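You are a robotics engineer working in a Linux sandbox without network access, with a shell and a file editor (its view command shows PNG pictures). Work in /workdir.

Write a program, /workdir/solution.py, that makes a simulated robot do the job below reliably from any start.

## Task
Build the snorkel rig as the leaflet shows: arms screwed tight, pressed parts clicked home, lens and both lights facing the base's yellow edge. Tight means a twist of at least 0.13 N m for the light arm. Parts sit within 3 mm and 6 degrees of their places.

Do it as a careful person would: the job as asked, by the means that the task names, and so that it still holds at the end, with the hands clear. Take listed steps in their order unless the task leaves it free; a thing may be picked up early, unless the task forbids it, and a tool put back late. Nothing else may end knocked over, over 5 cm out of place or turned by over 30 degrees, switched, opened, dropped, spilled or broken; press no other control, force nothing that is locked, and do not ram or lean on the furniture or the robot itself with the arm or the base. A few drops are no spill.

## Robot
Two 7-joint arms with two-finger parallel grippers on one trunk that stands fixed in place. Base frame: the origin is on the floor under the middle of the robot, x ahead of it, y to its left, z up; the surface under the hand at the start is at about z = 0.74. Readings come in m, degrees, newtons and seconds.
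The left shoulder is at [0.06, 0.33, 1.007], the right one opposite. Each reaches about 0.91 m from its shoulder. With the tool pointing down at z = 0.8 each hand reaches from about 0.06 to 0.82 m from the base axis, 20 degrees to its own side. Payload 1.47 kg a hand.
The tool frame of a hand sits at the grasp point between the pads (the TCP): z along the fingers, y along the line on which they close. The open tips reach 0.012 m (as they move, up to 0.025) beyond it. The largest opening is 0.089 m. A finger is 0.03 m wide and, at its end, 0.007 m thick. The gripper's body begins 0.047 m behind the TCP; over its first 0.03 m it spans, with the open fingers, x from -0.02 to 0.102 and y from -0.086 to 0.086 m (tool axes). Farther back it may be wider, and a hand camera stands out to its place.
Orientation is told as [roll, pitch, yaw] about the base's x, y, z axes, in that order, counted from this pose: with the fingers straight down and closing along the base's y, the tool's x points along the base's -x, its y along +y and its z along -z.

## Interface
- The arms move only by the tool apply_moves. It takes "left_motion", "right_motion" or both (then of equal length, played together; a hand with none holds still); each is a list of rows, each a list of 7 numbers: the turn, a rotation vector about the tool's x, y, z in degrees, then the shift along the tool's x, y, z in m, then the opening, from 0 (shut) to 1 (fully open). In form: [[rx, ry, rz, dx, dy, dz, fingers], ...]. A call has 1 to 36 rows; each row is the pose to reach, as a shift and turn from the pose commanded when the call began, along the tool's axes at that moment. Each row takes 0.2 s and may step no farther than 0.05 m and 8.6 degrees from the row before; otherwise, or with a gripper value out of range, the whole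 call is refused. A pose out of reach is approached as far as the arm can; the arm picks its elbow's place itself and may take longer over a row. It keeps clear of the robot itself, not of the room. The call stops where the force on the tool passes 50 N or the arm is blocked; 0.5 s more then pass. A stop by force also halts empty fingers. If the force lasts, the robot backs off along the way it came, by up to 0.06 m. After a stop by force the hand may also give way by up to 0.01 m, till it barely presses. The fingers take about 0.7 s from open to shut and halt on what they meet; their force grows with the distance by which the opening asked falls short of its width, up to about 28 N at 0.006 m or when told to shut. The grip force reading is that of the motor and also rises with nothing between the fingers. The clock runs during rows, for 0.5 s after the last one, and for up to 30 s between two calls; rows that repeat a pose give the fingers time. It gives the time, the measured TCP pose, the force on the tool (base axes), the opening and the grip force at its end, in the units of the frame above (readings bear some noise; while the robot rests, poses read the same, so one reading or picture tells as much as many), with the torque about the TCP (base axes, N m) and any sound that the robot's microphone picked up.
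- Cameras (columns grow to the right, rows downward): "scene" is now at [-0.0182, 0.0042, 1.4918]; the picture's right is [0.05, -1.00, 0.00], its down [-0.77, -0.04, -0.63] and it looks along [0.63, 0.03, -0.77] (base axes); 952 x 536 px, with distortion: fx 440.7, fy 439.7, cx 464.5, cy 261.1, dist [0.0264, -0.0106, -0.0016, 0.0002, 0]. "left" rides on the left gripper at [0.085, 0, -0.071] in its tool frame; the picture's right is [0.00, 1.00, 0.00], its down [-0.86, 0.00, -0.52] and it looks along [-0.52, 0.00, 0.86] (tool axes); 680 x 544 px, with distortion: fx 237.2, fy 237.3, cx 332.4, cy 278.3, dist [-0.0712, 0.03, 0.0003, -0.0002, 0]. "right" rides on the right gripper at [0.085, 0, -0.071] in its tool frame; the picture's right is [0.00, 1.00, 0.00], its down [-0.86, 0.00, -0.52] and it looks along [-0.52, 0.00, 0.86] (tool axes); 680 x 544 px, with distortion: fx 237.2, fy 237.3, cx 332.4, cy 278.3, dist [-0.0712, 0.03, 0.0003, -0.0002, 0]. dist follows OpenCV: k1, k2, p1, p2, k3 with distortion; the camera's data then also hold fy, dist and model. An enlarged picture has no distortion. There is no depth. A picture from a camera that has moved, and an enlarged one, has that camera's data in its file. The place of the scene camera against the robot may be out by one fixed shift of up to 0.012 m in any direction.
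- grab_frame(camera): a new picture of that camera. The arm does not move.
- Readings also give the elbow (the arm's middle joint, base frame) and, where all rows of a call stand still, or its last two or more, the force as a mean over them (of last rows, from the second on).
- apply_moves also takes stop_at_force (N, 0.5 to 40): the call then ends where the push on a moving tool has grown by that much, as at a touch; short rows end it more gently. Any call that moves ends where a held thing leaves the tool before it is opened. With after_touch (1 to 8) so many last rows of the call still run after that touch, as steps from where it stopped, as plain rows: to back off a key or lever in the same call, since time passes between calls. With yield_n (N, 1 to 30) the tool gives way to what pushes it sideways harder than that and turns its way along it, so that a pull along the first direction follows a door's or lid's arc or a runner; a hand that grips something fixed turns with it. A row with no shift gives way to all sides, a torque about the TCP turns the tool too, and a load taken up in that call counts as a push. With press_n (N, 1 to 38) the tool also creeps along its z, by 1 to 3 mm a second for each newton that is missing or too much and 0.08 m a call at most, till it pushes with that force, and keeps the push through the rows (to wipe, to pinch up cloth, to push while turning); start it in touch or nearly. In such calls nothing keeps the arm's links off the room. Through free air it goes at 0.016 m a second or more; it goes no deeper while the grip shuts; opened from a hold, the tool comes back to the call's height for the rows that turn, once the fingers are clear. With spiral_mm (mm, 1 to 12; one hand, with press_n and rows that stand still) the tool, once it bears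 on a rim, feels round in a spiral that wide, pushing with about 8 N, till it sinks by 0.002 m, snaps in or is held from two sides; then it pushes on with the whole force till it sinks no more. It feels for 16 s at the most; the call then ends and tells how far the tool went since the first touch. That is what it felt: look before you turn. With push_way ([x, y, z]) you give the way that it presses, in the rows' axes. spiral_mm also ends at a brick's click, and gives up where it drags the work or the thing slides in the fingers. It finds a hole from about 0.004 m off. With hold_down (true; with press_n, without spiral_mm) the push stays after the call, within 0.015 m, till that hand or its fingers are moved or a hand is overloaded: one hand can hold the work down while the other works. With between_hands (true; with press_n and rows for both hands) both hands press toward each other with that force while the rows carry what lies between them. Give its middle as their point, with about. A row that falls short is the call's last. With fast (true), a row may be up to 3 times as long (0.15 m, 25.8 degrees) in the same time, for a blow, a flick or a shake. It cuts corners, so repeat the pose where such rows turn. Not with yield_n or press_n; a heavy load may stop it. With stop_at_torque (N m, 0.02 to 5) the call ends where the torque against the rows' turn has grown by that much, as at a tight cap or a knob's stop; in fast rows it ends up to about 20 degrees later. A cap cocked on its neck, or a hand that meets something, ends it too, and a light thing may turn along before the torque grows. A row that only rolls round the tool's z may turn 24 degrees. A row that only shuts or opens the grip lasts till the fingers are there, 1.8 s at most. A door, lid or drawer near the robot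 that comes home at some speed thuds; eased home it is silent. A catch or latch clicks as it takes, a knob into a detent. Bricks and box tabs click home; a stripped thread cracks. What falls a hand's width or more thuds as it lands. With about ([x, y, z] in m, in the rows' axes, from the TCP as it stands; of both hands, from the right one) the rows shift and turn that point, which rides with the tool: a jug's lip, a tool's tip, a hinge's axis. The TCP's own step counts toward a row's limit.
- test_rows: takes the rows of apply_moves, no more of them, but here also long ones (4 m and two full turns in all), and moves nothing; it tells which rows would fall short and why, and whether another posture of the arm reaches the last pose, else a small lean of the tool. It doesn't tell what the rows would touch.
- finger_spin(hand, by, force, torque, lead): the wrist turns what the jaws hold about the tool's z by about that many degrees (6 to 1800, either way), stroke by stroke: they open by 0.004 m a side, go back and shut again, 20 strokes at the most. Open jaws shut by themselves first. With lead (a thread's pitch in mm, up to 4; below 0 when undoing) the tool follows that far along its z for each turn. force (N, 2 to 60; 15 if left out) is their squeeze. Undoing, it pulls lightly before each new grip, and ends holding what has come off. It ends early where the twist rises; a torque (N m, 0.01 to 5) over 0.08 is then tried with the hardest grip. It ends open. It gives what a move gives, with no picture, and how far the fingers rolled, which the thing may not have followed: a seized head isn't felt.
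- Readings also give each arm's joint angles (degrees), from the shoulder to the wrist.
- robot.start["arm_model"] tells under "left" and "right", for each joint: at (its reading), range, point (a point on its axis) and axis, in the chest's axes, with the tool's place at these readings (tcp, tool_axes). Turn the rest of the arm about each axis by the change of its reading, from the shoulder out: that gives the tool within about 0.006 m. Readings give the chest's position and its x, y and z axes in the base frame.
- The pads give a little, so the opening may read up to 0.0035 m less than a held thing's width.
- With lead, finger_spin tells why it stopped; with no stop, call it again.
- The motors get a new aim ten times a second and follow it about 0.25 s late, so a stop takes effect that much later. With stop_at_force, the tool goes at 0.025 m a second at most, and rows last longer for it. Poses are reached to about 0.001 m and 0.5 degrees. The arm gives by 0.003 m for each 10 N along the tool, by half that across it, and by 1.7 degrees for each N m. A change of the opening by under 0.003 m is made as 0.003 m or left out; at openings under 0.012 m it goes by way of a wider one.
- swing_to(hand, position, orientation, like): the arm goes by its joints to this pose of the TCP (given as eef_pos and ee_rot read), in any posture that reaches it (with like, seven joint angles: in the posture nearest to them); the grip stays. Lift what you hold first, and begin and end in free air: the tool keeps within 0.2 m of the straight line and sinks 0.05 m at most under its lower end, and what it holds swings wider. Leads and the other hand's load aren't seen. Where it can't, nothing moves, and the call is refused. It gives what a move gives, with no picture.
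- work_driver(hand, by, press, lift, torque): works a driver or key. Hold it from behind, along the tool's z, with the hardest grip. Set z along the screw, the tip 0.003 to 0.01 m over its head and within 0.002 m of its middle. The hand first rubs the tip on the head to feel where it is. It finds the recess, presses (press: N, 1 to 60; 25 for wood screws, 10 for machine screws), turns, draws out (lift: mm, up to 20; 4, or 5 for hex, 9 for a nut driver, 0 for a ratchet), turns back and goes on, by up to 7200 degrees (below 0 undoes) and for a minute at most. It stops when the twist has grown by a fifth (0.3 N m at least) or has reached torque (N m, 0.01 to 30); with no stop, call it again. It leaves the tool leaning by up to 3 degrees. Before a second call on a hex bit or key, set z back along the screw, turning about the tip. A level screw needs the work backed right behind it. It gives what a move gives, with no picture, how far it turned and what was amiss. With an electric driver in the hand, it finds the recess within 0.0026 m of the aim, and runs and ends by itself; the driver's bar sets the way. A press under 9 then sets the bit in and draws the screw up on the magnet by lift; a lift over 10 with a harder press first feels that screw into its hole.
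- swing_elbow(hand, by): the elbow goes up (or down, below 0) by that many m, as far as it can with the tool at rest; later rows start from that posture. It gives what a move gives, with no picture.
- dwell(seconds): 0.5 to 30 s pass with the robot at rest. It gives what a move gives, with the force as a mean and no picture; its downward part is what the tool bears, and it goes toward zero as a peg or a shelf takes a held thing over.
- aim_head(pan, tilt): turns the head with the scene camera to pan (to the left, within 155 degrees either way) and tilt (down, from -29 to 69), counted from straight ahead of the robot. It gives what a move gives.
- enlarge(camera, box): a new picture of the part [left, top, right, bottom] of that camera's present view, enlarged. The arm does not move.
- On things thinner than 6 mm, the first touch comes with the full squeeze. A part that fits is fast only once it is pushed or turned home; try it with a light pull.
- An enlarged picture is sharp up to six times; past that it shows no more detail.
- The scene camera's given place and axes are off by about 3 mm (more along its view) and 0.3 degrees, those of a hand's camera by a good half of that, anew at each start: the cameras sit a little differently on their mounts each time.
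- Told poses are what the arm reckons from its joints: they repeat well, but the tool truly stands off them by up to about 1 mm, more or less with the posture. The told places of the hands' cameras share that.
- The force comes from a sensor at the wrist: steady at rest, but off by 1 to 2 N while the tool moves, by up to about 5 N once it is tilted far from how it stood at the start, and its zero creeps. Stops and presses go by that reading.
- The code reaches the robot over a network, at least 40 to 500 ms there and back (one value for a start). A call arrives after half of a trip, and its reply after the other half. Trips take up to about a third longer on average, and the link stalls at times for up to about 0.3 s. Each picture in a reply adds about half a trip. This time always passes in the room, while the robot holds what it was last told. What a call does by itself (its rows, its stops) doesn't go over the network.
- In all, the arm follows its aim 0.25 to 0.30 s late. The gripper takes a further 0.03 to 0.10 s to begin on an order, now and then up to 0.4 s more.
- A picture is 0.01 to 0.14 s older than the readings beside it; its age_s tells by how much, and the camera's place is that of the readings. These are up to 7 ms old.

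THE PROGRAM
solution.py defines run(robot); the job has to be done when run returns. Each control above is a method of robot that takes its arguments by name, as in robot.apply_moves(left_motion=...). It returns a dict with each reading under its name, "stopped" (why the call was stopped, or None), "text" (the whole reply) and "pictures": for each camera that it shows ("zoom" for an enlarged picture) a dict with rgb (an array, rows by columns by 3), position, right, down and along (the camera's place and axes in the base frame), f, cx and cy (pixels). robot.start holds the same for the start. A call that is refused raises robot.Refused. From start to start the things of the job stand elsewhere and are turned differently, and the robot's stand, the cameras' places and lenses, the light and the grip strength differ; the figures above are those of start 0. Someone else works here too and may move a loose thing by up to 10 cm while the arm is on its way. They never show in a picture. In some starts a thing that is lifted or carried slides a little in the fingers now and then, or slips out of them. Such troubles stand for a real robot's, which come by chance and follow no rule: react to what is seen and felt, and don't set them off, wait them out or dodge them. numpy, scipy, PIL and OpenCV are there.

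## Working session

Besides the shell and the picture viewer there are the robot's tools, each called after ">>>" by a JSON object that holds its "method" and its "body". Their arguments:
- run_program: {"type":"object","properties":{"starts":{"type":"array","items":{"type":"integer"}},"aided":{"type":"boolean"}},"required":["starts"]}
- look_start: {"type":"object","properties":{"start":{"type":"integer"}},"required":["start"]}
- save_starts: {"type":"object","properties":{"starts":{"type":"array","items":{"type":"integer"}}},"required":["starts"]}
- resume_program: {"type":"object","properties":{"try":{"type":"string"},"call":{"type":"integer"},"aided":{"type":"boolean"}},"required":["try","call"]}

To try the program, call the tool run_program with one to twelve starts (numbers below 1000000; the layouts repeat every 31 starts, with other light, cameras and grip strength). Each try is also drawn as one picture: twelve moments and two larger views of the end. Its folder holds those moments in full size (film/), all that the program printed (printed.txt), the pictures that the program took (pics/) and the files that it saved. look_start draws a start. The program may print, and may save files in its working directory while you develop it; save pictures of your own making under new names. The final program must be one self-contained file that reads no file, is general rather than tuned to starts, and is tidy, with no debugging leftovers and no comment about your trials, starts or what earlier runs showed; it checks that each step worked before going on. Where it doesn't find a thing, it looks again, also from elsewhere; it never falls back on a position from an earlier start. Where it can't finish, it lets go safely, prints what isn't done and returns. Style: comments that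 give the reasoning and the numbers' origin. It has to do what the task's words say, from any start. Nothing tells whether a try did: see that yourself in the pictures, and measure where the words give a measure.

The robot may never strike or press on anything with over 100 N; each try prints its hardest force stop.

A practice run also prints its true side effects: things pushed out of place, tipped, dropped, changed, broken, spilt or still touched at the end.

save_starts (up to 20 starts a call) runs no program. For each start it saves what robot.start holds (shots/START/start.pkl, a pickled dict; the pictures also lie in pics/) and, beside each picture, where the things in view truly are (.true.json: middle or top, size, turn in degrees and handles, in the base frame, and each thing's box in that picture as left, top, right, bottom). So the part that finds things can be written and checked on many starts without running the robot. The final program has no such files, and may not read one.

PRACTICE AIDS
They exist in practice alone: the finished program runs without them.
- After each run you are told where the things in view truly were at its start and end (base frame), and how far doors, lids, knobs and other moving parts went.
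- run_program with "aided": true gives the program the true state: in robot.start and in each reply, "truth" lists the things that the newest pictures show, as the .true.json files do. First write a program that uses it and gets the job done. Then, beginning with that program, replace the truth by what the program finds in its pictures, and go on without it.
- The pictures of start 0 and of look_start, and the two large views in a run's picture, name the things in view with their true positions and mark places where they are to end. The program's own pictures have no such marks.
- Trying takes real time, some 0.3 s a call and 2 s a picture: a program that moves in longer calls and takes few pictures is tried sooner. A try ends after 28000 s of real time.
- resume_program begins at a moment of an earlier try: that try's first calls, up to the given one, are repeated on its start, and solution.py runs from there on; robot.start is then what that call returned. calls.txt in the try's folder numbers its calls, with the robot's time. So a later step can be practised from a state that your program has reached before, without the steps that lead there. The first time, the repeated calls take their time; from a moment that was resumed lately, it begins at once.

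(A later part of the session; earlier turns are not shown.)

```bash
cd /workdir; wc -l src/*.py dev/*.py; cat src/00_head.py src/10_shapes.py src/15_parts.py
```

```text
     9 src/00_head.py
   234 src/10_shapes.py
   300 src/15_parts.py
   173 src/20_fit.py
   151 src/25_find.py
   147 src/28_bench.py
    79 src/29_camera.py
   153 src/30_hand.py
   202 src/40_plan.py
   393 src/50_work.py
    55 dev/bund2.py
    65 dev/bundle.py
    14 dev/cases.py
     8 dev/col2.py
    11 dev/colplot.py
    46 dev/colstat.py
     4 dev/core.py
     9 dev/ed.py
    48 dev/exp1.py
    19 dev/exp2.py
    15 dev/exp3.py
    13 dev/exp_common.py
    23 dev/fit1.py
    28 dev/fit2.py
    29 dev/fit3.py
    20 dev/fit4.py
    27 dev/fitfinger.py
    17 dev/furn.py
    50 dev/lib0.py
     4 dev/mkexp.py
    45 dev/models.py
    13 dev/mont.py
    14 dev/names.py
    30 dev/ortho.py
     6 dev/ov.py
    54 dev/pmodels.py
    11 dev/reach0.py
    21 dev/reach1.py
    23 dev/t_cal.py
     8 dev/t_dbg.py
    12 dev/t_find.py
    46 dev/t_mock.py
    24 dev/t_plan.py
    25 dev/t_survey.py
    12 dev/tlib.py
    95 dev/trace.py
    43 dev/x_grip.py
  2828 total
import functools
import itertools

import cv2
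import numpy as np
from scipy.linalg import block_diag
from scipy.spatial import cKDTree
from scipy.spatial.transform import Rotation

# ----------------------------------------------------------------------------------------------
# Rigid poses and shapes
# ----------------------------------------------------------------------------------------------

MM = 1e-3
UP = np.array([0.0, 0.0, 1.0])


def unit(v):
    v = np.asarray(v, float)
    return v / np.maximum(np.linalg.norm(v, axis=-1, keepdims=True), 1e-12)


def turn(axis, degrees):
    return Rotation.from_rotvec(unit(axis) * degrees, degrees=True).as_matrix()


def pose(position=(0, 0, 0), rotation=None):
    T = np.eye(4)
    T[:3, 3] = position
    if rotation is not None:
        T[:3, :3] = rotation
    return T


def upright(x, y, z, yaw=0.0):
    return pose((x, y, z), turn(UP, yaw))


def inverse(T):
    return pose(-T[:3, :3].T @ T[:3, 3], T[:3, :3].T)


def carry(T, points):
    return np.asarray(points, float) @ T[:3, :3].T + T[:3, 3]


def shifted(T, by):
    return pose(T[:3, 3] + by, T[:3, :3])


def yaw_of(T):
    return np.degrees(np.arctan2(T[1, 0], T[0, 0]))


def lean_of(T):
    return np.degrees(np.arccos(np.clip(T[2, 2], -1, 1)))


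def angle_between(A, B):
    return np.degrees(np.arccos(np.clip((np.trace(A[:3, :3].T @ B[:3, :3]) - 1) / 2, -1, 1)))


def distance(A, B):
    return np.linalg.norm(A[:3, 3] - B[:3, 3])


def wrapped(degrees, period=360.0):
    return (degrees + period / 2) % period - period / 2


def spaced(low, high, step):
    """The middles of equal pieces of low..high that are about one step long."""
    n = max(1, int(round((high - low) / step)))
    return low + (np.arange(n) + 0.5) * (high - low) / n


class Shape:
    """A rigid thing made of boxes and turned pieces (sizes given in mm, kept in m).

    It holds what the rest needs of it: solids (what hides things and what a hand may hit), edge
    samples (to fit its pose in a picture) and coloured skin samples (to find and recognise it).
    """

    def __init__(self, build, step):
        self.step = step
        self.solids, self.rims, self.barrels, self.patches = [], [], [], []
        build(self)

        def stacked(rows, width, lengths):
            table = np.vstack(rows).astype(float) if rows else np.zeros((0, width))
            table[:, lengths] *= MM
            return table
        self.solids = stacked(self.solids, 7, [0, 1, 2, 3, 4, 5])
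        self.rims = stacked(self.rims, 15, [0, 1, 2, 12])
        self.barrels = stacked(self.barrels, 9, [0, 1, 2, 6])
        self.patches = stacked(self.patches, 8, [0, 1, 2])
        self.colours = set(self.patches[:, 6])
        self.hull = np.vstack([self.rims[:, :3] + self.rims[:, 12:13] * self.rims[:, i:i + 3] for i in (6, 9)])
        low, high = self.hull.min(0), self.hull.max(0)
        self.middle, self.top = (low + high) / 2, high[2]
        self.radius = np.linalg.norm(self.hull - self.middle, axis=1).max()

    def _rim(self, points, along, side1, side2, bevel, weight):
        n = len(points)
        self.rims.append(np.c_[points, np.broadcast_to(along, (n, 3)), np.broadcast_to(side1, (n, 3)),
                               np.broadcast_to(side2, (n, 3)), np.tile([bevel, weight, len(self.solids)], (n, 1))])

    def _patch(self, points, normals, colour):
        if colour:
            n = len(points)
            self.patches.append(np.c_[points, np.broadcast_to(normals, (n, 3)),
                                      np.tile([COLOUR_INDEX[colour], len(self.solids)], (n, 1))])

    def box(self, x, y, z, colour=None, bevel=0.0, weight=1.0):
        low, high = np.sort(np.array([x, y, z], float), axis=1).T
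        middle, half, axes = (low + high) / 2, (high - low) / 2, np.eye(3)
        for i in range(3):
            j, k = (i + 1) % 3, (i + 2) % 3
            run = spaced(-half[i] + bevel, half[i] - bevel, self.step)[:, None] * axes[i]
            for sj, sk in itertools.product((-1, 1), repeat=2):
                corner = middle + sj * (half[j] - bevel) * axes[j] + sk * (half[k] - bevel) * axes[k]
                self._rim(corner + run, axes[i], sj * axes[j], sk * axes[k], bevel, weight)
            a, b = np.meshgrid(spaced(-half[j], half[j], 2 * self.step), spaced(-half[k], half[k], 2 * self.step))
            for s in (-1, 1):
                self._patch(middle + s * half[i] * axes[i] + a.reshape(-1, 1) * axes[j] + b.reshape(-1, 1) * axes[k],
                            s * axes[i], colour)
        self.solids.append([*middle, *half, -1])
        return self

    def turned(self, profile, colour=None, at=(0, 0, 0), axis=2, weight=1.0):
        """profile: (radius, height) corners from the bottom's middle, up the outside, to the top's middle."""
        profile, at, axes = np.array(profile, float), np.array(at, float), np.eye(3)
        w, u, v = axes[axis], axes[(axis + 1) % 3], axes[(axis + 2) % 3]
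        edge = np.diff(profile, axis=0)
        normal = unit(np.c_[edge[:, 1], -edge[:, 0]])

        def spokes(radius, step):
            angle = spaced(0, 2 * np.pi, min(step / max(radius, 1e-6), np.pi / 6))[:, None]
            return np.cos(angle) * u + np.sin(angle) * v

        for i in range(1, len(profile) - 1):
            out = spokes(profile[i, 0], self.step)
            self._rim(at + profile[i, 0] * out + profile[i, 1] * w, np.cross(w, out),
                      normal[i - 1, 0] * out + normal[i - 1, 1] * w, normal[i, 0] * out + normal[i, 1] * w, 0.0, weight)
        for i, (start, way) in enumerate(zip(profile, edge)):
            if normal[i, 0] > 0.999:
                run = spaced(start[1], start[1] + way[1], self.step)[:, None]
                self.barrels.append(np.c_[at + run * w, np.tile([*w, start[0], weight, len(self.solids)], (len(run), 1))])
            if normal[i, 0] > -0.5:
                for t in spaced(0, 1, 2 * self.step / np.linalg.norm(way)):
                    radius, height = start + t * way
                    out = spokes(radius, 2 * self.step)
                    self._patch(at + radius * out + height * w, normal[i, 0] * out + normal[i, 1] * w, colour)
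        low, high, radius = profile[:, 1].min(), profile[:, 1].max(), profile[:, 0].max()
        self.solids.append([*(at + w * (low + high) / 2), *(radius * (u + v) + w * (high - low) / 2), axis])
        return self

    def rod(self, radius, z, colour=None, at=(0, 0, 0), axis=2, chamfer=0.0, weight=1.0):
        top = [(radius, z[1] - chamfer), (radius - chamfer, z[1])] if chamfer else [(radius, z[1])]
        return self.turned([(0, z[0]), (radius, z[0]), *top, (0, z[1])], colour, at, axis, weight)

    def hides(self, points, eye, owners=None):
        """Which of the points lie behind one of the solids (their own left out) as seen from eye."""
        ray = eye - points
        hidden = np.zeros(len(points), bool)
        ray = np.where(np.abs(ray) < 1e-9, 1e-9, ray)
        for n, solid in enumerate(self.solids):
            start, half, axis = points - solid[:3], solid[3:6] - 0.15 * MM, int(solid[6])
            a, b = (-half - start) / ray, (half - start) / ray
            enter, leave = np.minimum(a, b).max(1), np.maximum(a, b).min(1)
            if axis >= 0:
                flat = [i for i in range(3) if i != axis]
                s, r = start[:, flat], ray[:, flat]
                rr, sr = (r * r).sum(1), (s * r).sum(1)
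                square = sr * sr - rr * ((s * s).sum(1) - half[flat[0]] ** 2)
                root = np.sqrt(np.maximum(square, 0))
                enter, leave = np.maximum(enter, (-sr - root) / rr), np.minimum(leave, (-sr + root) / rr)
            hit = (leave > np.maximum(enter, 0)) & (enter < 1)
            hidden |= hit if owners is None else hit & (owners != n)
        return hidden

    def gap(self, points):
        """Distance from each point to the nearest solid; below 0 inside."""
        best = np.full(len(points), np.inf)
        for solid in self.solids:
            d, axis = np.abs(points - solid[:3]), int(solid[6])
            if axis >= 0:
                i, j = (axis + 1) % 3, (axis + 2) % 3
                d = np.c_[np.hypot(d[:, i], d[:, j]) - solid[3 + i], d[:, axis] - solid[3 + axis]]
            else:
                d = d - solid[3:6]
            best = np.minimum(best, np.linalg.norm(np.maximum(d, 0), axis=1) + np.minimum(d.max(1), 0))
        return best

    def edges(self, eye):
        """Edge samples that face the eye: points, tangents, weights, outward ways (0 at creases), owners."""
        core, along, side1, side2 = (self.rims[:, i:i + 3] for i in (0, 3, 6, 9))
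        bevel, weight, owner = self.rims[:, 12:].T
        sight = unit(eye - core)
        front1, front2 = (side1 * sight).sum(1) > 0.03, (side2 * sight).sum(1) > 0.03
        between = unit(side1 + side2)
        across = unit(np.cross(along, sight))
        across *= np.sign((across * between).sum(1))[:, None]
        crease = front1 & front2
        points = core + bevel[:, None] * np.where(crease[:, None], between, across)
        # A crease is only a change of shade spread over the bevel, so it counts less than an outline.
        parts = [(points, along, weight * np.where(crease, 0.35, 1.0), across * ~crease[:, None], owner)]
        parts[0] = tuple(a[(front1 | front2) & (weight > 0)] for a in parts[0])
        barrels = self.barrels[self.barrels[:, 7] > 0]
        core, along, radius = barrels[:, :3], barrels[:, 3:6], barrels[:, 6:7]
        sight = eye - core
        sight -= along * (sight * along).sum(1, keepdims=True)
        sine = np.minimum(radius / np.maximum(np.linalg.norm(sight, axis=1, keepdims=True), 1e-9), 1)
        for s in (-1, 1):
            out = unit(sight) * sine + s * np.cross(along, unit(sight)) * np.sqrt(1 - sine ** 2)
            parts.append(tuple(a[sine[:, 0] < 0.9] for a in (core + radius * out, along, barrels[:, 7], out, barrels[:, 8])))
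        return [np.concatenate(column) for column in zip(*parts)]

    def seen_edges(self, eye):
        *columns, owner = self.edges(eye)
        free = ~self.hides(columns[0], eye, owner)
        return [column[free] for column in columns]

    def seen_skin(self, eye):
        """Skin samples in sight: points, colour numbers and how squarely each faces the eye."""
        facing = (self.patches[:, 3:6] * unit(eye - self.patches[:, :3])).sum(1)
        skin, facing = self.patches[facing > 0.15], facing[facing > 0.15]
        free = ~self.hides(skin[:, :3], eye, skin[:, 7])
        return skin[free, :3], skin[free, 6].astype(int), facing[free]


def hidden_by(things, points, eye):
    """Which points (base frame) lie behind any of these (shape, pose) pairs."""
    hidden = np.zeros(len(points), bool)
    ray = eye - points
    for shape, T in things:
        offset = carry(T, shape.middle) - points
        t = np.clip((offset * ray).sum(1) / (ray * ray).sum(1), 0, 1)
        near = (np.linalg.norm(offset - t[:, None] * ray, axis=1) < shape.radius) & ~hidden
        if near.any():
            back = inverse(T)
            hidden[near] = shape.hides(carry(back, points[near]), carry(back, eye))
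    return hidden
# ----------------------------------------------------------------------------------------------
# The parts of the kit
#
# Sizes are in mm, measured on the kit with the hand cameras. Each part's frame stands on its
# bottom with z up, x along the base and -y toward the yellow edge, as the leaflet has it.
# ----------------------------------------------------------------------------------------------

# Hue and its tolerance (degrees), then the ranges of saturation and value, measured on the kit
# with each camera's colours scaled so that the green table reads TABLE_RGB. The greys have no hue:
# they are told from the table by their tint and from each other mostly by their outlines.
TABLE_RGB = np.array([146.0, 160.0, 140.0])
COLOURS = {
    "orange": (24, 7, (0.80, 1.0), (0.15, 1.0)),
    "wood": (26, 7, (0.45, 0.76), (0.15, 0.8)),
    "red": (4, 11, (0.45, 1.0), (0.15, 1.0)),
    "yellow": (47, 7, (0.50, 1.0), (0.25, 1.0)),
    "green": (88, 10, (0.38, 1.0), (0.20, 1.0)),
    "teal": (173, 18, (0.38, 1.0), (0.10, 0.8)),
    "blue": (213, 12, (0.45, 1.0), (0.10, 1.0)),
    "purple": (280, 18, (0.27, 1.0), (0.10, 0.9)),
    "black": (0, 180, (0.0, 1.0), (0.0, 0.20)),
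    "slate": (0, 180, (0.0, 0.25), (0.08, 0.40)),
    "steel": (0, 180, (0.0, 0.24), (0.2, 1.0)),
    "clear": (0, 180, (0.0, 0.16), (0.28, 0.65)),
    "white": (0, 180, (0.0, 0.17), (0.36, 1.0)),
}
COLOUR_INDEX = {name: i for i, name in enumerate(COLOURS)}


def base_shape(s):
    s.box((-125, 125), (-40, 40), (0, 10), "slate", 1.5).box((-70, 70), (-42, -35.5), (4.7, 10.2), "yellow", 0.3)
    for side in (-1, 1):
        s.rod(5, (10, 100), "steel", (100 * side, 0, 0)).rod(4, (100, 114), "steel", (100 * side, 0, 0), chamfer=1.15)
        s.box((44.2 * side, 47.2 * side), (-20.2, 20.2), (8, 17), "steel", 0.3)
    s.box((-47.2, 47.2), (20.2, 23.2), (8, 17), "steel", 0.3)
    for x in ((-47.2, -32.5), (16.5, 47.2)):
        s.box(x, (-23.2, -20.2), (8, 17), "steel", 0.3)


def housing_shape(s):
    for side in (-1, 1):
        s.box((-43, 43), (19 * side, 15.8 * side), (0, 42), "clear", 0.4)
        s.box((43 * side, 39.8 * side), (-15.8, 15.8), (0, 42), "clear", 0.4)
        s.box((-8 + 21.4 * side, -8 + 19.2 * side), (-32, -19), (0, 30), "black", 0.3)
        for y in ((-32, -29.6), (-23.6, -19)):
            s.box((-8 + 14.5 * side, -8 + 19.2 * side), y, (0, 30), "black", 0.3)
    s.box((23.85, 26.5), (-15.8, 15.8), (3.2, 40), "clear", 0.4)
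    s.box((-39.8, 39.8), (-15.8, 15.8), (0, 3.2), "clear", weight=0)
    s.box((-27.2, 11.2), (-32, -19), (0, 3.2), "black", 0.3)
    s.rod(14.2, (-23.5, -19), None, (-8, 0, 21), axis=1, weight=0.3)


def camera_shape(s):
    s.box((-31, 31), (-12.1, 15), (0, 52), "white", 2.9)
    s.rod(5, (51, 52.4), "red", (18, 1.5, 0)).rod(11.3, (-14.6, -11), "black", (1.5, 0, 20), axis=1)
    s.box((-25, 25), (14, 15.2), (8, 44), "black", weight=0.3)


def cartridge_shape(s):
    s.box((-6, 6), (-14.5, 14.5), (0, 52), "purple", 1.2)


def lid_shape(s):
    s.box((-46.7, 46.7), (-22.7, 22.7), (0, 22.8), "teal", 1.0)
    s.box((-21.5, 21.5), (-11.6, 11.6), (22, 25.7), "black", 0.3)


def filter_shape(s):
    s.box((-18, 18), (-2.5, 2.5), (0, 36), "red", 0.5).box((-10.9, 10.9), (-2.3, 2.3), (35, 68), "red", 0.5)


def grip_shape(s):
    s.turned([(0, 0), (5.5, 0), (14.6, 0), (14.6, 85), (5.5, 85), (0, 85)], "blue")


def bar_shape(s):
    s.box((-116, 116), (-14, 14), (0, 8), "steel", 0.7).rod(4.9, (8, 17), "steel", chamfer=0.8)
    for x in (-100, 100):
        s.rod(5.9, (7.9, 8.05), None, (x, 0, 0))


def arm_shape(s):
    s.rod(13, (0, 16)).rod(7.8, (16, 103.5), "black").rod(5, (103.5, 114), "steel", chamfer=1.2)


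def float_shape(s):
    s.turned([(0, 0), (22, 0), (23, 1), (23, 41), (22, 42), (9.8, 42), (8.6, 40.8), (0, 40.8)], "orange")


def level_shape(s):
    s.rod(13.2, (0, 7), "black").rod(13.1, (7, 15), "green").rod(13.2, (15, 16.5)).rod(11, (16.4, 16.7), "green")


def light_shape(s):
    barrel = [(0, -30.5), (14.4, -30.5), (16, -29), (16, 28), (13, 31), (0, 31)]
    s.turned(barrel, "yellow", (0, 0, 29), axis=1).rod(16.4, (-29, -16), "black", (0, 0, 29), axis=1)
    s.rod(11, (0, 20), "black")


def stand_shape(s):
    s.box((-35, 35), (-25, 25), (0, 16), "wood", 0.5)


def board_shape(s):
    s.box((-70, 70), (-98, 98), (0, 12), "wood", 1.0)


def rest_shape(s):
    s.box((-59, 59), (-11, 11), (0, 4), "wood")
    for x in (-65, 65):
        s.box((x - 6, x + 6), (-25, 25), (0, 14), "wood", 0.5)


def leaflet_shape(s):
    s.box((-210, 210), (0, 3), (0, 300), "white")


def tip_reach(width):
    """How far the fingertips stand beyond the TCP at an opening, as felt on the table."""
    return np.interp(width / MM, (30, 45, 60, 75, 89), (24.6, 23.4, 21, 17.2, 12)) * MM


@functools.cache
def finger_shape(opening):
    """Both fingers in the tool frame at an opening in whole mm, as the hand cameras show them on average:
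    pad, plate and rib, whose edges are exact, and the links behind them, which only hide things."""
    half, tip = opening / 2, tip_reach(opening * MM) / MM - 1.4

    def build(s):
        for side in (-1, 1):
            s.box((-14.5, 14.8), (side * half, side * (half + 2.6)), (tip - 36, tip + 0.1), None, 0.3)
            s.box((-14.7, 15.3), (side * (half + 2.4), side * (half + 7.6)), (tip - 39, tip - 0.1), None, 0.5)
            s.box((-8, 8.2), (side * (half + 7), side * (half + 13.7)), (tip - 39, tip - 6), None, 0.3)
            s.box((-15, 15), (side * (half + 2), side * (half + 40)), (tip - 70, tip - 32), weight=0)
    return Shape(build, 1.0)


@functools.cache
def gripper_shape(opening):
    """The room that a hand takes up in its tool frame at an opening in whole mm, measured in the head camera.

    All but the fingers is drawn some 5 mm too large, since it is known less well.
    """
    half, tip = opening / 2, tip_reach(opening * MM) / MM
    elbow, elbow_z = 57 + 0.41 * opening, -33 - 0.33 * opening

    def build(s):
        for side in (-1, 1):
            s.box((-15, 15), (side * half, side * (half + 7.5)), (tip - 39, tip))
            s.box((-8, 8), (side * (half + 7), side * (half + 13.5)), (tip - 55, tip - 8))
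            s.box((-15, 15), (side * half, side * (half + 17)), (tip - 58, tip - 37))
            s.box((-12, 12), (side * (half + 15), side * (half + elbow + 15) / 2), (-90, tip - 42))
            s.box((-12, 12), (side * 40, side * elbow), (-100, (tip - 42 + elbow_z) / 2))
        s.box((-30, 30), (-55, 55), (-80, -44)).box((-59, 42), (-55, 55), (-135, -75))
        s.box((68, 114), (-20, 20), (-105, -55)).box((30, 95), (-20, 20), (-128, -85))
        s.rod(60, (-310, -130))
    return Shape(build, 200.0)


X, Y, Z = np.eye(3)
BLOCK_SIDES = (Y, -Y, X, -X, Z)
DEPTHS = np.array([5.5, 8.5, 11.5, 16, 22, 30, 42]) * MM  # how far the tips may pass over a face


def resting(down):
    """The rotation that lays a part with this direction of its own pointing down."""
    return Rotation.align_vectors([-UP], [unit(down)])[0].as_matrix()


class Kind:
    """One sort of thing: its shapes, the colour to seek it by, the ways it can lie and be held.

    period is the turn about its z after which it is the same again (0 if round). usual and fallen
    name its own directions that may point down as it is laid out, and after a fall; raised is how
    high its holder stands it. A pinch is a closing axis and the block (x, y, z ranges) between the
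    two faces that the pads may press on; on a round part these faces are lines. The first is the best.
    """

    def __init__(self, name, build, colour, count=1, period=360, usual=(-Z,), fallen=(), raised=0.0, pinches=(),
                 stable=()):
        self.name, self.colour, self.count, self.period, self.raised = name, colour, count, period, raised * MM
        self.usual, self.fallen = [resting(d) for d in usual], [resting(d) for d in fallen]
        self.stable = [resting(d) for d in stable] or self.usual + self.fallen
        self.shape = Shape(build, 2.0 if name != "leaflet" else 8.0)
        self.rough = Shape(build, min(max(3.0, self.shape.radius / MM / 20), 8.0))
        self.cloud = np.vstack([self.rough.hull[::2], self.rough.patches[:, :3]])
        self.spins = [pose(rotation=turn(UP, angle)) for angle in range(0, 360, period or 15)]
        self.grasps = [(*grasp, rank) for rank, pinch in enumerate(pinches) for grasp in self.grasps_on(*pinch)]

    @staticmethod
    def grasps_on(axis, *block):
        """(tool pose in the part's frame, width, firmness) for every way round to pinch this block.

        Firmness is the depth of the grip; on a mere stub it counts half, and the stub may also
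        lie near a corner of the pads, which lets a leaning hand reach down to it.
        """
        low, high = np.array(block, float).T * MM
        middle, width = (low + high) / 2, (high - low) @ axis
        face = np.stack(np.meshgrid(*np.linspace(low, high, 25).T), -1).reshape(-1, 3) - middle
        stub = (high - low).max() < 0.012
        for closing, angle, aside in itertools.product((axis, -axis), range(0, 360, 10), (-0.01, 0, 0.01) if stub else (0,)):
            along = turn(closing, angle) @ (Y if axis[2] else -Z)
            across = np.cross(closing, along)
            covered = face[np.abs(face @ across - aside) < 0.012] @ along
            for depth in DEPTHS[DEPTHS < np.ptp(covered) + 0.012]:
                tcp = middle + across * aside + along * (covered.min() + depth - tip_reach(width))
                yield pose(tcp, np.c_[across, closing, along]), width, min(depth, 6 * MM) / 2 if stub else depth

    def lying(self, rotation, x, y, floor):
        """Its pose with this rotation and its middle over (x, y), resting on a level floor."""
        lowest = (self.shape.hull @ rotation[2]).min()
        middle = rotation @ self.shape.middle
        return pose((x - middle[0], y - middle[1], floor - lowest), rotation)

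    def all_yaws(self, rotations, place, floor, step=None):
        """Poses at a place for these rotations, by default in steps that move its ends by some 5 mm."""
        step = step or np.clip(np.degrees(5 * MM / self.shape.radius), 3, 10)
        return [self.lying(turn(UP, yaw) @ R, *place[:2], floor) for R in rotations
                for yaw in np.arange(0, max(self.period, 1) if abs(R[2, 2]) > 0.999 else 360, step)]


def round_pinch(radius, z):
    return [(Y, (0, 0), (-radius, radius), z)]


# In the order in which they are sought: plain and large things first, so that the greys are
# looked for only where nothing else explains the picture.
KINDS = {kind.name: kind for kind in (
    Kind("leaflet", leaflet_shape, "white", usual=[turn(X, 30) @ -Z]),
    Kind("base", base_shape, "slate"),
    Kind("float", float_shape, "orange", 4, 0, fallen=[X], pinches=round_pinch(23, (0, 42))),
    Kind("grip", grip_shape, "blue", 2, 0, fallen=[X], pinches=round_pinch(14.6, (0, 85))),
    Kind("lid", lid_shape, "teal", 1, 180, fallen=(Z, Y, X),
         pinches=[(Y, (-45, 45), (-22.7, 22.7), (0, 23)), (Z, (-45, 45), (-22, 22), (0, 25))]),
    Kind("cartridge", cartridge_shape, "purple", 1, 180, fallen=(X, Y),
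         pinches=[(axis, (-6, 6), (-14.5, 14.5), (0, 52)) for axis in (X, Y)]),
    Kind("level", level_shape, "green", 1, 0, fallen=(X, Z), pinches=round_pinch(13, (0, 17))),
    # A light rests on its barrel and its socket, 80 degrees over, unless it leans on something.
    Kind("light", light_shape, "yellow", 2, usual=[turn(Y, a) @ -Z for a in (80, -80, 55, -55, 105, -105)],
         fallen=(-Z, Y, -Y), pinches=[(Y, (-9, 9), (-31, 31), (20, 38)), (X, (-16, 16), (-14, 27), (29, 29))],
         stable=(-Z, turn(Y, 80) @ -Z, turn(Y, -80) @ -Z)),
    Kind("filter", filter_shape, "red", 1, 180, fallen=[Y], raised=6,
         pinches=[(axis, (-10.9, 10.9), (-2.3, 2.3), (38, 68)) for axis in (Y, X)]),
    Kind("board", board_shape, "wood", 1, 180),
    Kind("stand", stand_shape, "wood", 1, 180),
    Kind("rest", rest_shape, "wood", 1, 180),
    Kind("arm", arm_shape, "black", 2, 0, fallen=[turn(Y, -3.4) @ X], raised=12, pinches=round_pinch(7.8, (20, 104))),
    Kind("bar", bar_shape, "steel", 1, 180, fallen=(Y, turn(Y, 4.4) @ Z), stable=[-Z],
         pinches=[(Y, (-15, 15), (-14, 14), (0, 8)), (X, (-4.9, 4.9), (0, 0), (8, 17))]),
    Kind("camera", camera_shape, "white", fallen=BLOCK_SIDES,
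         pinches=[(axis, (-31, 31), (-15, 15), (0, 52)) for axis in (Y, X)], stable=(-Z, Y, X, -X)),
    # The housing is held across the cartridge's compartment, where the filter holder leaves it bare.
    Kind("housing", housing_shape, "clear", fallen=BLOCK_SIDES,
         pinches=[(Y, (19, 43), (-19, 19), (0, 42)), (Z, (19, 43), (-19, 19), (0, 42))], stable=(-Z, Y, X, -X)),
)}


class Seat:
    """Where a part belongs on the base (mm), and how it goes there.

    It slides the last travel mm in or on the receiver, an earlier seat's part or else the base, and
    then rests, is pressed or is screwed. The receiver's edges within span mm of the mouths (in the
    part's frame) are what the hand aims by. lean is the hand's lean that costs as much as a limit.
    """

    def __init__(self, name, place, travel, span, receiver=None, fixing=None, lean=18.0, mouths=None):
        self.kind, self.place, self.receiver = KINDS[name], pose(np.array(place) * MM), receiver
        self.travel, self.span, self.fixing, self.lean = travel * MM, span * MM, fixing, lean
        self.mouths = np.array(mouths or [(0, 0, travel)]) * MM
        self.thing = None

    def pose(self, bench):
        """Its pose in the room, by where the receiver actually sits."""
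        if self.receiver is None:
            return bench.base.pose @ self.place
        return self.receiver.thing.pose @ inverse(self.receiver.place) @ self.place

    def zone(self, bench):
        return carry(self.pose(bench), self.mouths), self.span


def leaflet_seats():
    """The seats of the leaflet's steps 2 to 10, in its order."""
    posts = (-100, 100)
    housing = Seat("housing", (0, 0, 10.5), 6.5, 60, fixing="press")
    bar = Seat("bar", (0, 0, 95), 19, 25, mouths=[(x, 0, 19) for x in posts])
    arms = [Seat("arm", (x, 0, 103), 11, 25, fixing="screw", lean=0.5) for x in posts]
    return [
        housing,
        Seat("cartridge", (33.15, 0, 14.3), 38.5, 35, housing),
        Seat("camera", (-8, 0, 14.3), 38.5, 45, housing),
        Seat("lid", (0, 0, 46.5), 20, 55, housing, "press"),
        Seat("filter", (-8, -26.6, 13.7), 56, 32, housing, mouths=[(0, 0, 27)]),
        *(Seat("grip", (x, 0, 10), 104, 30) for x in posts),
        bar,
        *arms,
        *(Seat("float", (x, 0, z), 217 - z, 40, arm) for z in (119, 161) for x, arm in zip(posts, arms)),
        Seat("level", (0, 0, 103), 9, 30, bar, "press"),
        *(Seat("light", (x, 0, 206.5), 10.5, 20, arm, "press", lean=32) for x, arm in zip(posts, arms)),
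    ]
```

```bash
cd /workdir; cat src/20_fit.py src/25_find.py
```

```text
# ----------------------------------------------------------------------------------------------
# Pictures, and fitting a shape's edges to them
# ----------------------------------------------------------------------------------------------

def sample(image, uv):
    """Bilinear values of an image at an (..., 2) array of pixel places."""
    flat = np.asarray(uv, np.float32).reshape(-1, 2)
    n = len(flat)
    padded = np.zeros((max(1, -(-n // 1024)) * 1024, 2), np.float32)
    padded[:n] = flat
    values = cv2.remap(image, padded.reshape(-1, 1024, 2), None, cv2.INTER_LINEAR, borderMode=cv2.BORDER_REPLICATE)
    return values.reshape(len(padded), *image.shape[2:])[:n].reshape(*np.shape(uv)[:-1], *image.shape[2:])


class View:
    """One picture with its camera, at its told pose unless a better one is known."""

    def __init__(self, picture, where=None, blockers=()):
        self.rgb = np.ascontiguousarray(picture["rgb"])
        self.size = np.array(self.rgb.shape[1::-1])
        axes = np.array([picture["right"], picture["down"], picture["along"]], float).T
        told = pose(picture["position"], Rotation.from_matrix(axes).as_matrix())
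        self.focal = np.array([picture["f"], picture.get("fy", picture["f"])], float)
        self.centre = np.array([picture["cx"], picture["cy"]], float)
        self.dist = np.array(picture["dist"], float) if picture.get("dist") is not None else None
        self.place(told if where is None else where, blockers)
        self.smooth = cv2.GaussianBlur(self.rgb.astype(np.float32), (0, 0), 0.8)

    def place(self, where, blockers=()):
        """Sets the camera's pose, and the (shape, pose) pairs that stand in its way."""
        self.pose, self.eye, self.blockers = where, where[:3, 3], list(blockers)
        return self

    def depth(self, points):
        return (points - self.eye) @ self.pose[:3, 2]

    def project(self, points):
        local = (points - self.eye) @ self.pose[:3, :3]
        xy = local[..., :2] / np.maximum(local[..., 2:], 1e-3)
        if self.dist is not None:
            k1, k2, p1, p2, k3 = self.dist
            x, y = xy[..., 0], xy[..., 1]
            r2 = x * x + y * y
            k = 1 + r2 * (k1 + np.minimum(r2, 4) * (k2 + r2 * k3))
            xy = np.stack([x * k + 2 * p1 * x * y + p2 * (r2 + 2 * x * x),
                           y * k + p1 * (r2 + 2 * y * y) + 2 * p2 * x * y], -1)
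        return xy * self.focal + self.centre

    def on_level(self, uv, z):
        """Where the rays through these pixels meet the level plane at height z."""
        xy = (np.asarray(uv, float).reshape(-1, 2) - self.centre) / self.focal
        if self.dist is not None:
            xy = cv2.undistortPoints(xy[:, None], np.eye(3), self.dist)[:, 0]
        ray = np.c_[xy, np.ones(len(xy))] @ self.pose[:3, :3].T
        return self.eye + ray * ((z - self.eye[2]) / np.minimum(ray[:, 2:], -1e-3))

    def inside(self, uv, margin=2):
        return ((uv > margin) & (uv < self.size - 1 - margin)).all(-1)

    def shows(self, points, others=()):
        """Which points are in the frame and behind neither the hand nor the other things."""
        shown = self.inside(self.project(points)) & (self.depth(points) > 0.02)
        shown[shown] = ~hidden_by([*self.blockers, *others], points[shown], self.eye)
        return shown

    def metres_per_pixel(self, point):
        return np.linalg.norm(point - self.eye) / self.focal[0] * (self.depth(point) / np.linalg.norm(point - self.eye))

    def edges_of(self, shape, T, others=(), zone=None):
        """The shape's edge samples in sight: points, tangents, weights and outward ways (base frame).

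        With a zone, (centres, radius), only those that lie in it.
        """
        points, along, weight, out = shape.seen_edges(carry(inverse(T), self.eye))
        points, along, out = carry(T, points), along @ T[:3, :3].T, out @ T[:3, :3].T
        # An edge seen end-on is too short in the picture to be measured.
        weight = weight * (1 - (along * unit(self.eye - points)).sum(1) ** 2)
        keep = weight > 0.03
        if zone:
            keep &= np.linalg.norm(points[:, None] - zone[0], axis=2).min(1) < zone[1]
        keep[keep] = self.shows(points[keep], others)
        return points[keep], along[keep], weight[keep], out[keep]

    def measure(self, points, along, reach):
        """Looks across each edge sample, reach metres to either side, for the edge in the picture.

        Gives the way across (base frame), how far along it the edge lies, and how clear it is (0..1).
        """
        across = unit(np.cross(along, points - self.eye))
        uv = self.project(points)
        tangent = unit(self.project(points + along * 1e-4) - uv)
        normal = np.c_[-tangent[:, 1], tangent[:, 0]]
        gain = ((self.project(points + across * 1e-4) - uv) * normal).sum(1) / 1e-4
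        across, gain = across * np.sign(gain)[:, None], np.abs(gain)
        span = max(reach * np.median(gain), 2.0)
        stride = max(1.0, span / 14)
        steps = np.arange(-int(span / stride) - 2, int(span / stride) + 3) * stride
        line = uv[:, None] + steps[None, :, None] * normal[:, None]
        profile = sum(sample(self.smooth, line + k * tangent[:, None]) for k in (-3, -1.5, 0, 1.5, 3)) / 5
        change = (profile[:, 2:] - profile[:, :-2]) * self.inside(line[:, 1:-1], 1)[..., None]
        slope = np.linalg.norm(change, axis=2)
        left, mid, right = slope[:, :-2], slope[:, 1:-1], slope[:, 2:]
        # Contrast is a ratio, so that edges count alike in light and shade; the 20 keeps the grain in black
        # places from passing for edges. 0.05 is above the grain and the soft rim of a shadow.
        contrast = np.linalg.norm(change[:, 1:-1] / (profile[:, 2:-2] + 20), axis=2)
        clear = np.where((mid >= left) & (mid > right) & (contrast > 0.05), contrast / (contrast + 0.15), 0)
        best = (clear * np.exp(-(steps[2:-2] / span) ** 2)).argmax(1)
        left, mid, right, clear = (a[np.arange(len(best)), best] for a in (left, mid, right, clear))
        offset = steps[2:-2][best] + stride * 0.5 * (left - right) / np.minimum(left - 2 * mid + right, -1e-6)
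        return across, np.where(clear > 0, offset / gain, 0), clear


def nudged(T, delta, about):
    """T turned by delta[:3] (a rotation vector) about a point and shifted by delta[3:]."""
    R = Rotation.from_rotvec(delta[:3]).as_matrix()
    return pose(about + R @ (T[:3, 3] - about) + delta[3:], R @ T[:3, :3])


def offset_from(T, prior, about):
    """The delta with which nudged takes prior to T."""
    step = T @ inverse(prior)
    return np.r_[Rotation.from_matrix(step[:3, :3]).as_rotvec(), carry(step, about) - about]


def stiffness(degrees, millimetres, axes=np.eye(3)):
    """What is known beforehand about a pose: its spreads about and along three axes, as a weight matrix."""
    spread = np.r_[np.radians(np.broadcast_to(degrees, 3)), np.broadcast_to(millimetres, 3) * MM]
    frame = np.kron(np.eye(2), axes)
    return frame @ np.diag(spread ** -2.0) @ frame.T


def edge_rows(view, things, reach, about, others, zone):
    """Least-squares rows for a common small move of some (shape, pose) pairs, from one view."""
    found = [view.edges_of(*thing, [*others, *things[:i], *things[i + 1:]], zone) for i, thing in enumerate(things)]
    points, along, weight, _ = (np.concatenate(column) for column in zip(*found))
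    if len(points) < 6:
        return np.zeros((0, 6)), np.zeros(0), np.zeros(0), np.zeros(0)
    across, miss, clear = view.measure(points, along, reach)
    noise = max(0.1 * MM, 0.4 * view.metres_per_pixel(points.mean(0)))
    # Errors along one edge go together, so a view counts as some 40 readings however many samples it has.
    worth = weight * min(1.0, 40 / weight.sum()) / noise ** 2
    return np.c_[np.cross(points - about, across), across], miss, worth, clear


def robust_step(J, miss, worth, reach, known, drift):
    """Least squares with a prior, in which edges that miss by much of the reach soon stop counting."""
    delta = np.zeros(J.shape[1])
    for _ in range(4):
        w = worth / (1 + ((miss - J @ delta) / (0.35 * reach)) ** 2) ** 2
        delta = np.linalg.solve(J.T @ (J * w[:, None]) + known, J.T @ (w * miss) - known @ drift)
    return delta


def fit(views, things, known, reach=3 * MM, others=(), prior=None, zone=None):
    """Moves the (shape, pose) pairs as one body till their edges lie on those in the views.

    Gives the first one's pose and the share of the edges in sight that were met.
    """
    shape, T = things[0]
    prior = T if prior is None else prior
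    riders = [(s, inverse(T) @ P) for s, P in things]
    about = zone[0].mean(0) if zone else carry(prior, shape.middle)
    finest = max(0.5 * MM, 1.5 * min(view.metres_per_pixel(about) for view in views))
    met = 0.0
    for reach in [*np.geomspace(max(reach, finest), finest, 5), finest]:
        rows = [edge_rows(view, [(s, T @ P) for s, P in riders], reach, about, others, zone) for view in views]
        J, miss, worth, clear = (np.concatenate(column) for column in zip(*rows))
        if len(miss) == 0:
            return T, 0.0
        delta = robust_step(J, miss, worth * clear, reach, known, offset_from(T, prior, about))
        T = nudged(T, delta, about)
        met = np.average((clear > 0) * np.exp(-((miss - J @ delta) / (0.7 * finest)) ** 2), weights=worth)
    return T, met
# ----------------------------------------------------------------------------------------------
# Finding things in a picture
# ----------------------------------------------------------------------------------------------

TABLE_Z = 0.74
EDGE_WAYS = 8


def soft_range(values, low, high, softness):
    return np.clip(np.minimum(values - low, high - values) / softness + 1, 0, 1)


def level_grid(x, y, step, z=TABLE_Z):
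    return np.stack(np.meshgrid(np.arange(*x, step), np.arange(*y, step), [z], indexing="ij"), -1)[:, :, 0]


def table_colour(view):
    """The table's colour in this camera, from the brighter half of what lies in front of the robot."""
    points = level_grid((0.33, 0.75), (-0.45, 0.45), 0.01).reshape(-1, 3)
    rgb = sample(view.rgb, view.project(points[view.shows(points)])).astype(float)
    rgb = rgb[(rgb[:, 1] > 0.93 * rgb[:, 0]) & (rgb[:, 1] > 1.08 * rgb[:, 2]) & (rgb[:, 1] < 1.2 * rgb[:, 0])]
    return np.median(rgb[rgb[:, 1] >= np.median(rgb[:, 1])], axis=0)


class Finder:
    """Colour and edge maps of one view, and the search for a kind of thing in them."""

    def __init__(self, view, table_rgb, centre, grain=2 * MM):
        """The maps are as coarse as grain at the centre; the edge fit then uses every pixel."""
        self.view = view
        self.scale = min(1.0, view.metres_per_pixel(centre) / grain)
        self.pixel = view.metres_per_pixel(centre) / self.scale
        rgb = cv2.resize(view.rgb, None, fx=self.scale, fy=self.scale, interpolation=cv2.INTER_AREA)
        rgb = cv2.GaussianBlur(rgb * (TABLE_RGB / table_rgb).astype(np.float32), (0, 0), 0.6)
        self.size = np.array(rgb.shape[1::-1])

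        # The lamps differ in tint, so the table's own tint is followed from place to place.
        log = np.log(rgb + 6) - np.log(TABLE_RGB + 6).astype(np.float32)
        tint, drift = log - log[..., 1:2], np.zeros(3, np.float32)
        lit = soft_range(log[..., 1], -1.3, 0.35, 0.15)
        for tolerance in (0.09, 0.06, 0.05):
            weight = (lit * np.exp(-(np.linalg.norm(tint - drift, axis=2) / tolerance) ** 2))[..., None]
            box = (2 * int(0.1 / self.pixel) + 1,) * 2
            drift = cv2.blur(tint * weight, box) / (cv2.blur(weight, box)[..., None] + 0.08)
        self.table = lit * soft_range(np.linalg.norm(tint - drift, axis=2), 0, 0.045, 0.03)

        hue, saturation, value = cv2.split(cv2.cvtColor(np.clip(rgb * np.exp(-drift) / 255, 0, 1), cv2.COLOR_RGB2HSV))
        maps = [soft_range(wrapped(hue - h), -spread, spread, 6) * soft_range(saturation, *s, 0.1)
                * soft_range(value, *v, 0.08) * (1 - self.table) for h, spread, s, v in COLOURS.values()]
        dx, dy = (cv2.Sobel(np.log(rgb + 20), cv2.CV_32F, *way) / 4 for way in ((1, 0), (0, 1)))
        strength = np.sqrt((dx * dx + dy * dy).sum(2)) + 1e-6
        clear = np.clip((strength - 0.06) / 0.15, 0, 1)
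        for angle in np.arange(EDGE_WAYS) * np.pi / EDGE_WAYS:
            square = np.linalg.norm(dx * np.cos(angle) + dy * np.sin(angle), axis=2) / strength
            maps.append(cv2.GaussianBlur(clear * square ** 6, (0, 0), 0.8) * 1.2)
        self.maps = np.array(maps, np.float32)

    def place(self, points):
        return (self.view.project(points) + 0.5) * self.scale - 0.5

    def outline(self, things, grow=0):
        """The pixels that these (shape, pose) pairs cover."""
        mask = np.zeros(self.size[::-1], np.uint8)
        for shape, T in things:
            points = carry(T, shape.rims[:, :3])
            ahead = self.view.depth(points) > 0.02
            uv = np.clip(self.place(points), -3000, 3000).round().astype(np.int32)
            for n in np.unique(shape.rims[ahead, 14]):
                cv2.fillConvexPoly(mask, cv2.convexHull(uv[ahead & (shape.rims[:, 14] == n)]), 1)
        return cv2.dilate(mask, np.ones((2 * grow + 1,) * 2, np.uint8)) > 0

    def rivals(self, kind, known):
        """The pixels of known things that could be taken for this kind."""
        index, grey = COLOUR_INDEX[kind.colour], COLOURS[kind.colour][1] == 180
        alike = [(shape, T) for shape, T in known if index in shape.colours or shape.top > 0.2
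                 or grey and COLOUR_INDEX["wood"] not in shape.colours]
        return self.outline([*alike, *self.view.blockers])

    def seeds(self, kind, rivals, rim):
        """Places on the table round which the kind's colour gathers, the likeliest first."""
        top = np.zeros(self.size[::-1], np.uint8)
        border = np.vstack([np.linspace(a, b, 40) for a, b in zip(rim, np.roll(rim, 1, 0))])
        cv2.fillConvexPoly(top, cv2.convexHull(np.clip(self.place(np.c_[border, np.full(len(border), TABLE_Z)]), -3000, 3000).astype(np.int32)), 1)
        colour = self.maps[COLOUR_INDEX[kind.colour]] * cv2.erode(top * ~rivals, np.ones((5, 5)))
        density = cv2.GaussianBlur(colour, (0, 0), min(0.3 * kind.shape.radius, 0.04) / self.pixel)
        v, u = np.nonzero((density == cv2.dilate(density, np.ones((15, 15)))) & (density > 0.04))
        uv = (np.c_[u, v][np.argsort(-density[v, u])] + 0.5) / self.scale - 0.5
        return self.view.on_level(uv, TABLE_Z + kind.shape.middle[2]) if len(uv) else []

    def sweep(self, kind, poses, radius, rivals=False):
        """Slides each pose over the table by up to radius; gives (score, pose) of each one's best place."""
        maps = np.where(rivals, np.minimum(self.maps, 0.35), self.maps)
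        step = max(1.5 * self.pixel, radius / 16)
        shifts = level_grid(*[(-step * (radius // step), radius + 1e-6)] * 2, step, 0).reshape(-1, 3)
        shifts = shifts[np.linalg.norm(shifts, axis=1) <= radius]
        results = []
        for T in poses:
            eye = carry(inverse(T), self.view.eye)
            edge, along, weight, _ = kind.rough.seen_edges(eye)
            skin, colour, facing = kind.rough.seen_skin(eye)
            points = carry(T, np.vstack([skin, edge]))
            uv = self.place(points)
            tangent = self.place(carry(T, edge + along * MM)) - uv[len(skin):]
            way = np.round(np.arctan2(tangent[:, 0], -tangent[:, 1]) * EDGE_WAYS / np.pi).astype(int) % EDGE_WAYS
            layer = np.r_[colour, len(COLOURS) + way]
            weight = weight * np.linalg.norm(tangent, axis=1)
            share = np.r_[0.45 * facing / facing.sum(), 0.55 * weight / weight.sum()]
            # Over so short a slide each sample's place in the picture moves as good as linearly.
            moves = [(self.place(points + way * 0.01) - uv) / 0.01 for way in (X, Y)]
            u, v = (np.clip(uv[:, i] + shifts[:, :1] * moves[0][:, i] + shifts[:, 1:2] * moves[1][:, i] + 0.5,
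                            0, self.size[i] - 1).astype(int) for i in (0, 1))
            score = maps[layer, v, u] @ share
            results.append((score.max(), shifted(T, shifts[score.argmax()])))
        return results

    def colours_at(self, points, colours):
        u, v = np.clip(self.place(points).round().astype(int), 0, self.size - 1).T
        return self.maps[colours, v, u]

    def score(self, kind, T, known):
        """How well the picture bears out the kind at this pose (0..1), and how much of it is in sight."""
        skin, colour, facing = kind.rough.seen_skin(carry(inverse(T), self.view.eye))
        skin = carry(T, skin)
        shown = self.view.shows(skin, known)
        points, along, weight, out = self.view.edges_of(kind.shape, T, known)
        if not shown.any() or len(points) < 6:
            return 0.0, 0.0
        # Each colour counts by the root of its area, since the small patches tell a part's front from its back.
        area = np.bincount(colour[shown], facing[shown])[colour[shown]]
        filled = np.average(self.colours_at(skin[shown], colour[shown]), weights=facing[shown] / np.sqrt(area))
        tolerance = max(0.8 * MM, 1.5 * self.view.metres_per_pixel(points[0]))
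        _, miss, clear = self.view.measure(points, along, 1.5 * tolerance)
        met = np.average((clear > 0) * np.exp(-(miss / tolerance) ** 2), weights=weight)
        # A wrong guess inside a larger patch gives itself away by the colour that runs on past its outline.
        beyond = (points + 2.5 * self.pixel * out)[out.any(1)]
        free = ~hidden_by([(kind.shape, T), *known], beyond + 0.2 * unit(beyond - self.view.eye), self.view.eye)
        spill = self.colours_at(beyond[free], COLOUR_INDEX[kind.colour]).sum() / max(len(beyond), 1)
        return np.sqrt(met * filled) * (1 - spill), facing[shown].sum() / facing.sum()

    def rating(self, kind, T, known):
        """The score, marked down where less than half of the thing is in sight."""
        score, in_sight = self.score(kind, T, known)
        return score * min(1.0, in_sight / 0.5)

    def search(self, kind, poses, radius, known, spread, rivals=False, keep=3):
        """The few most different good poses near these, each fitted to the edges."""
        picks = []
        for _, T in sorted(self.sweep(kind, poses, radius, rivals), key=lambda result: -result[0]):
            if len(picks) < keep and all(angle_between(T, other) > 20 for other in picks):
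                picks.append(T)
        return [fit([self.view], [(kind.shape, T)], spread, 5 * MM, known)[0] for T in picks]
```

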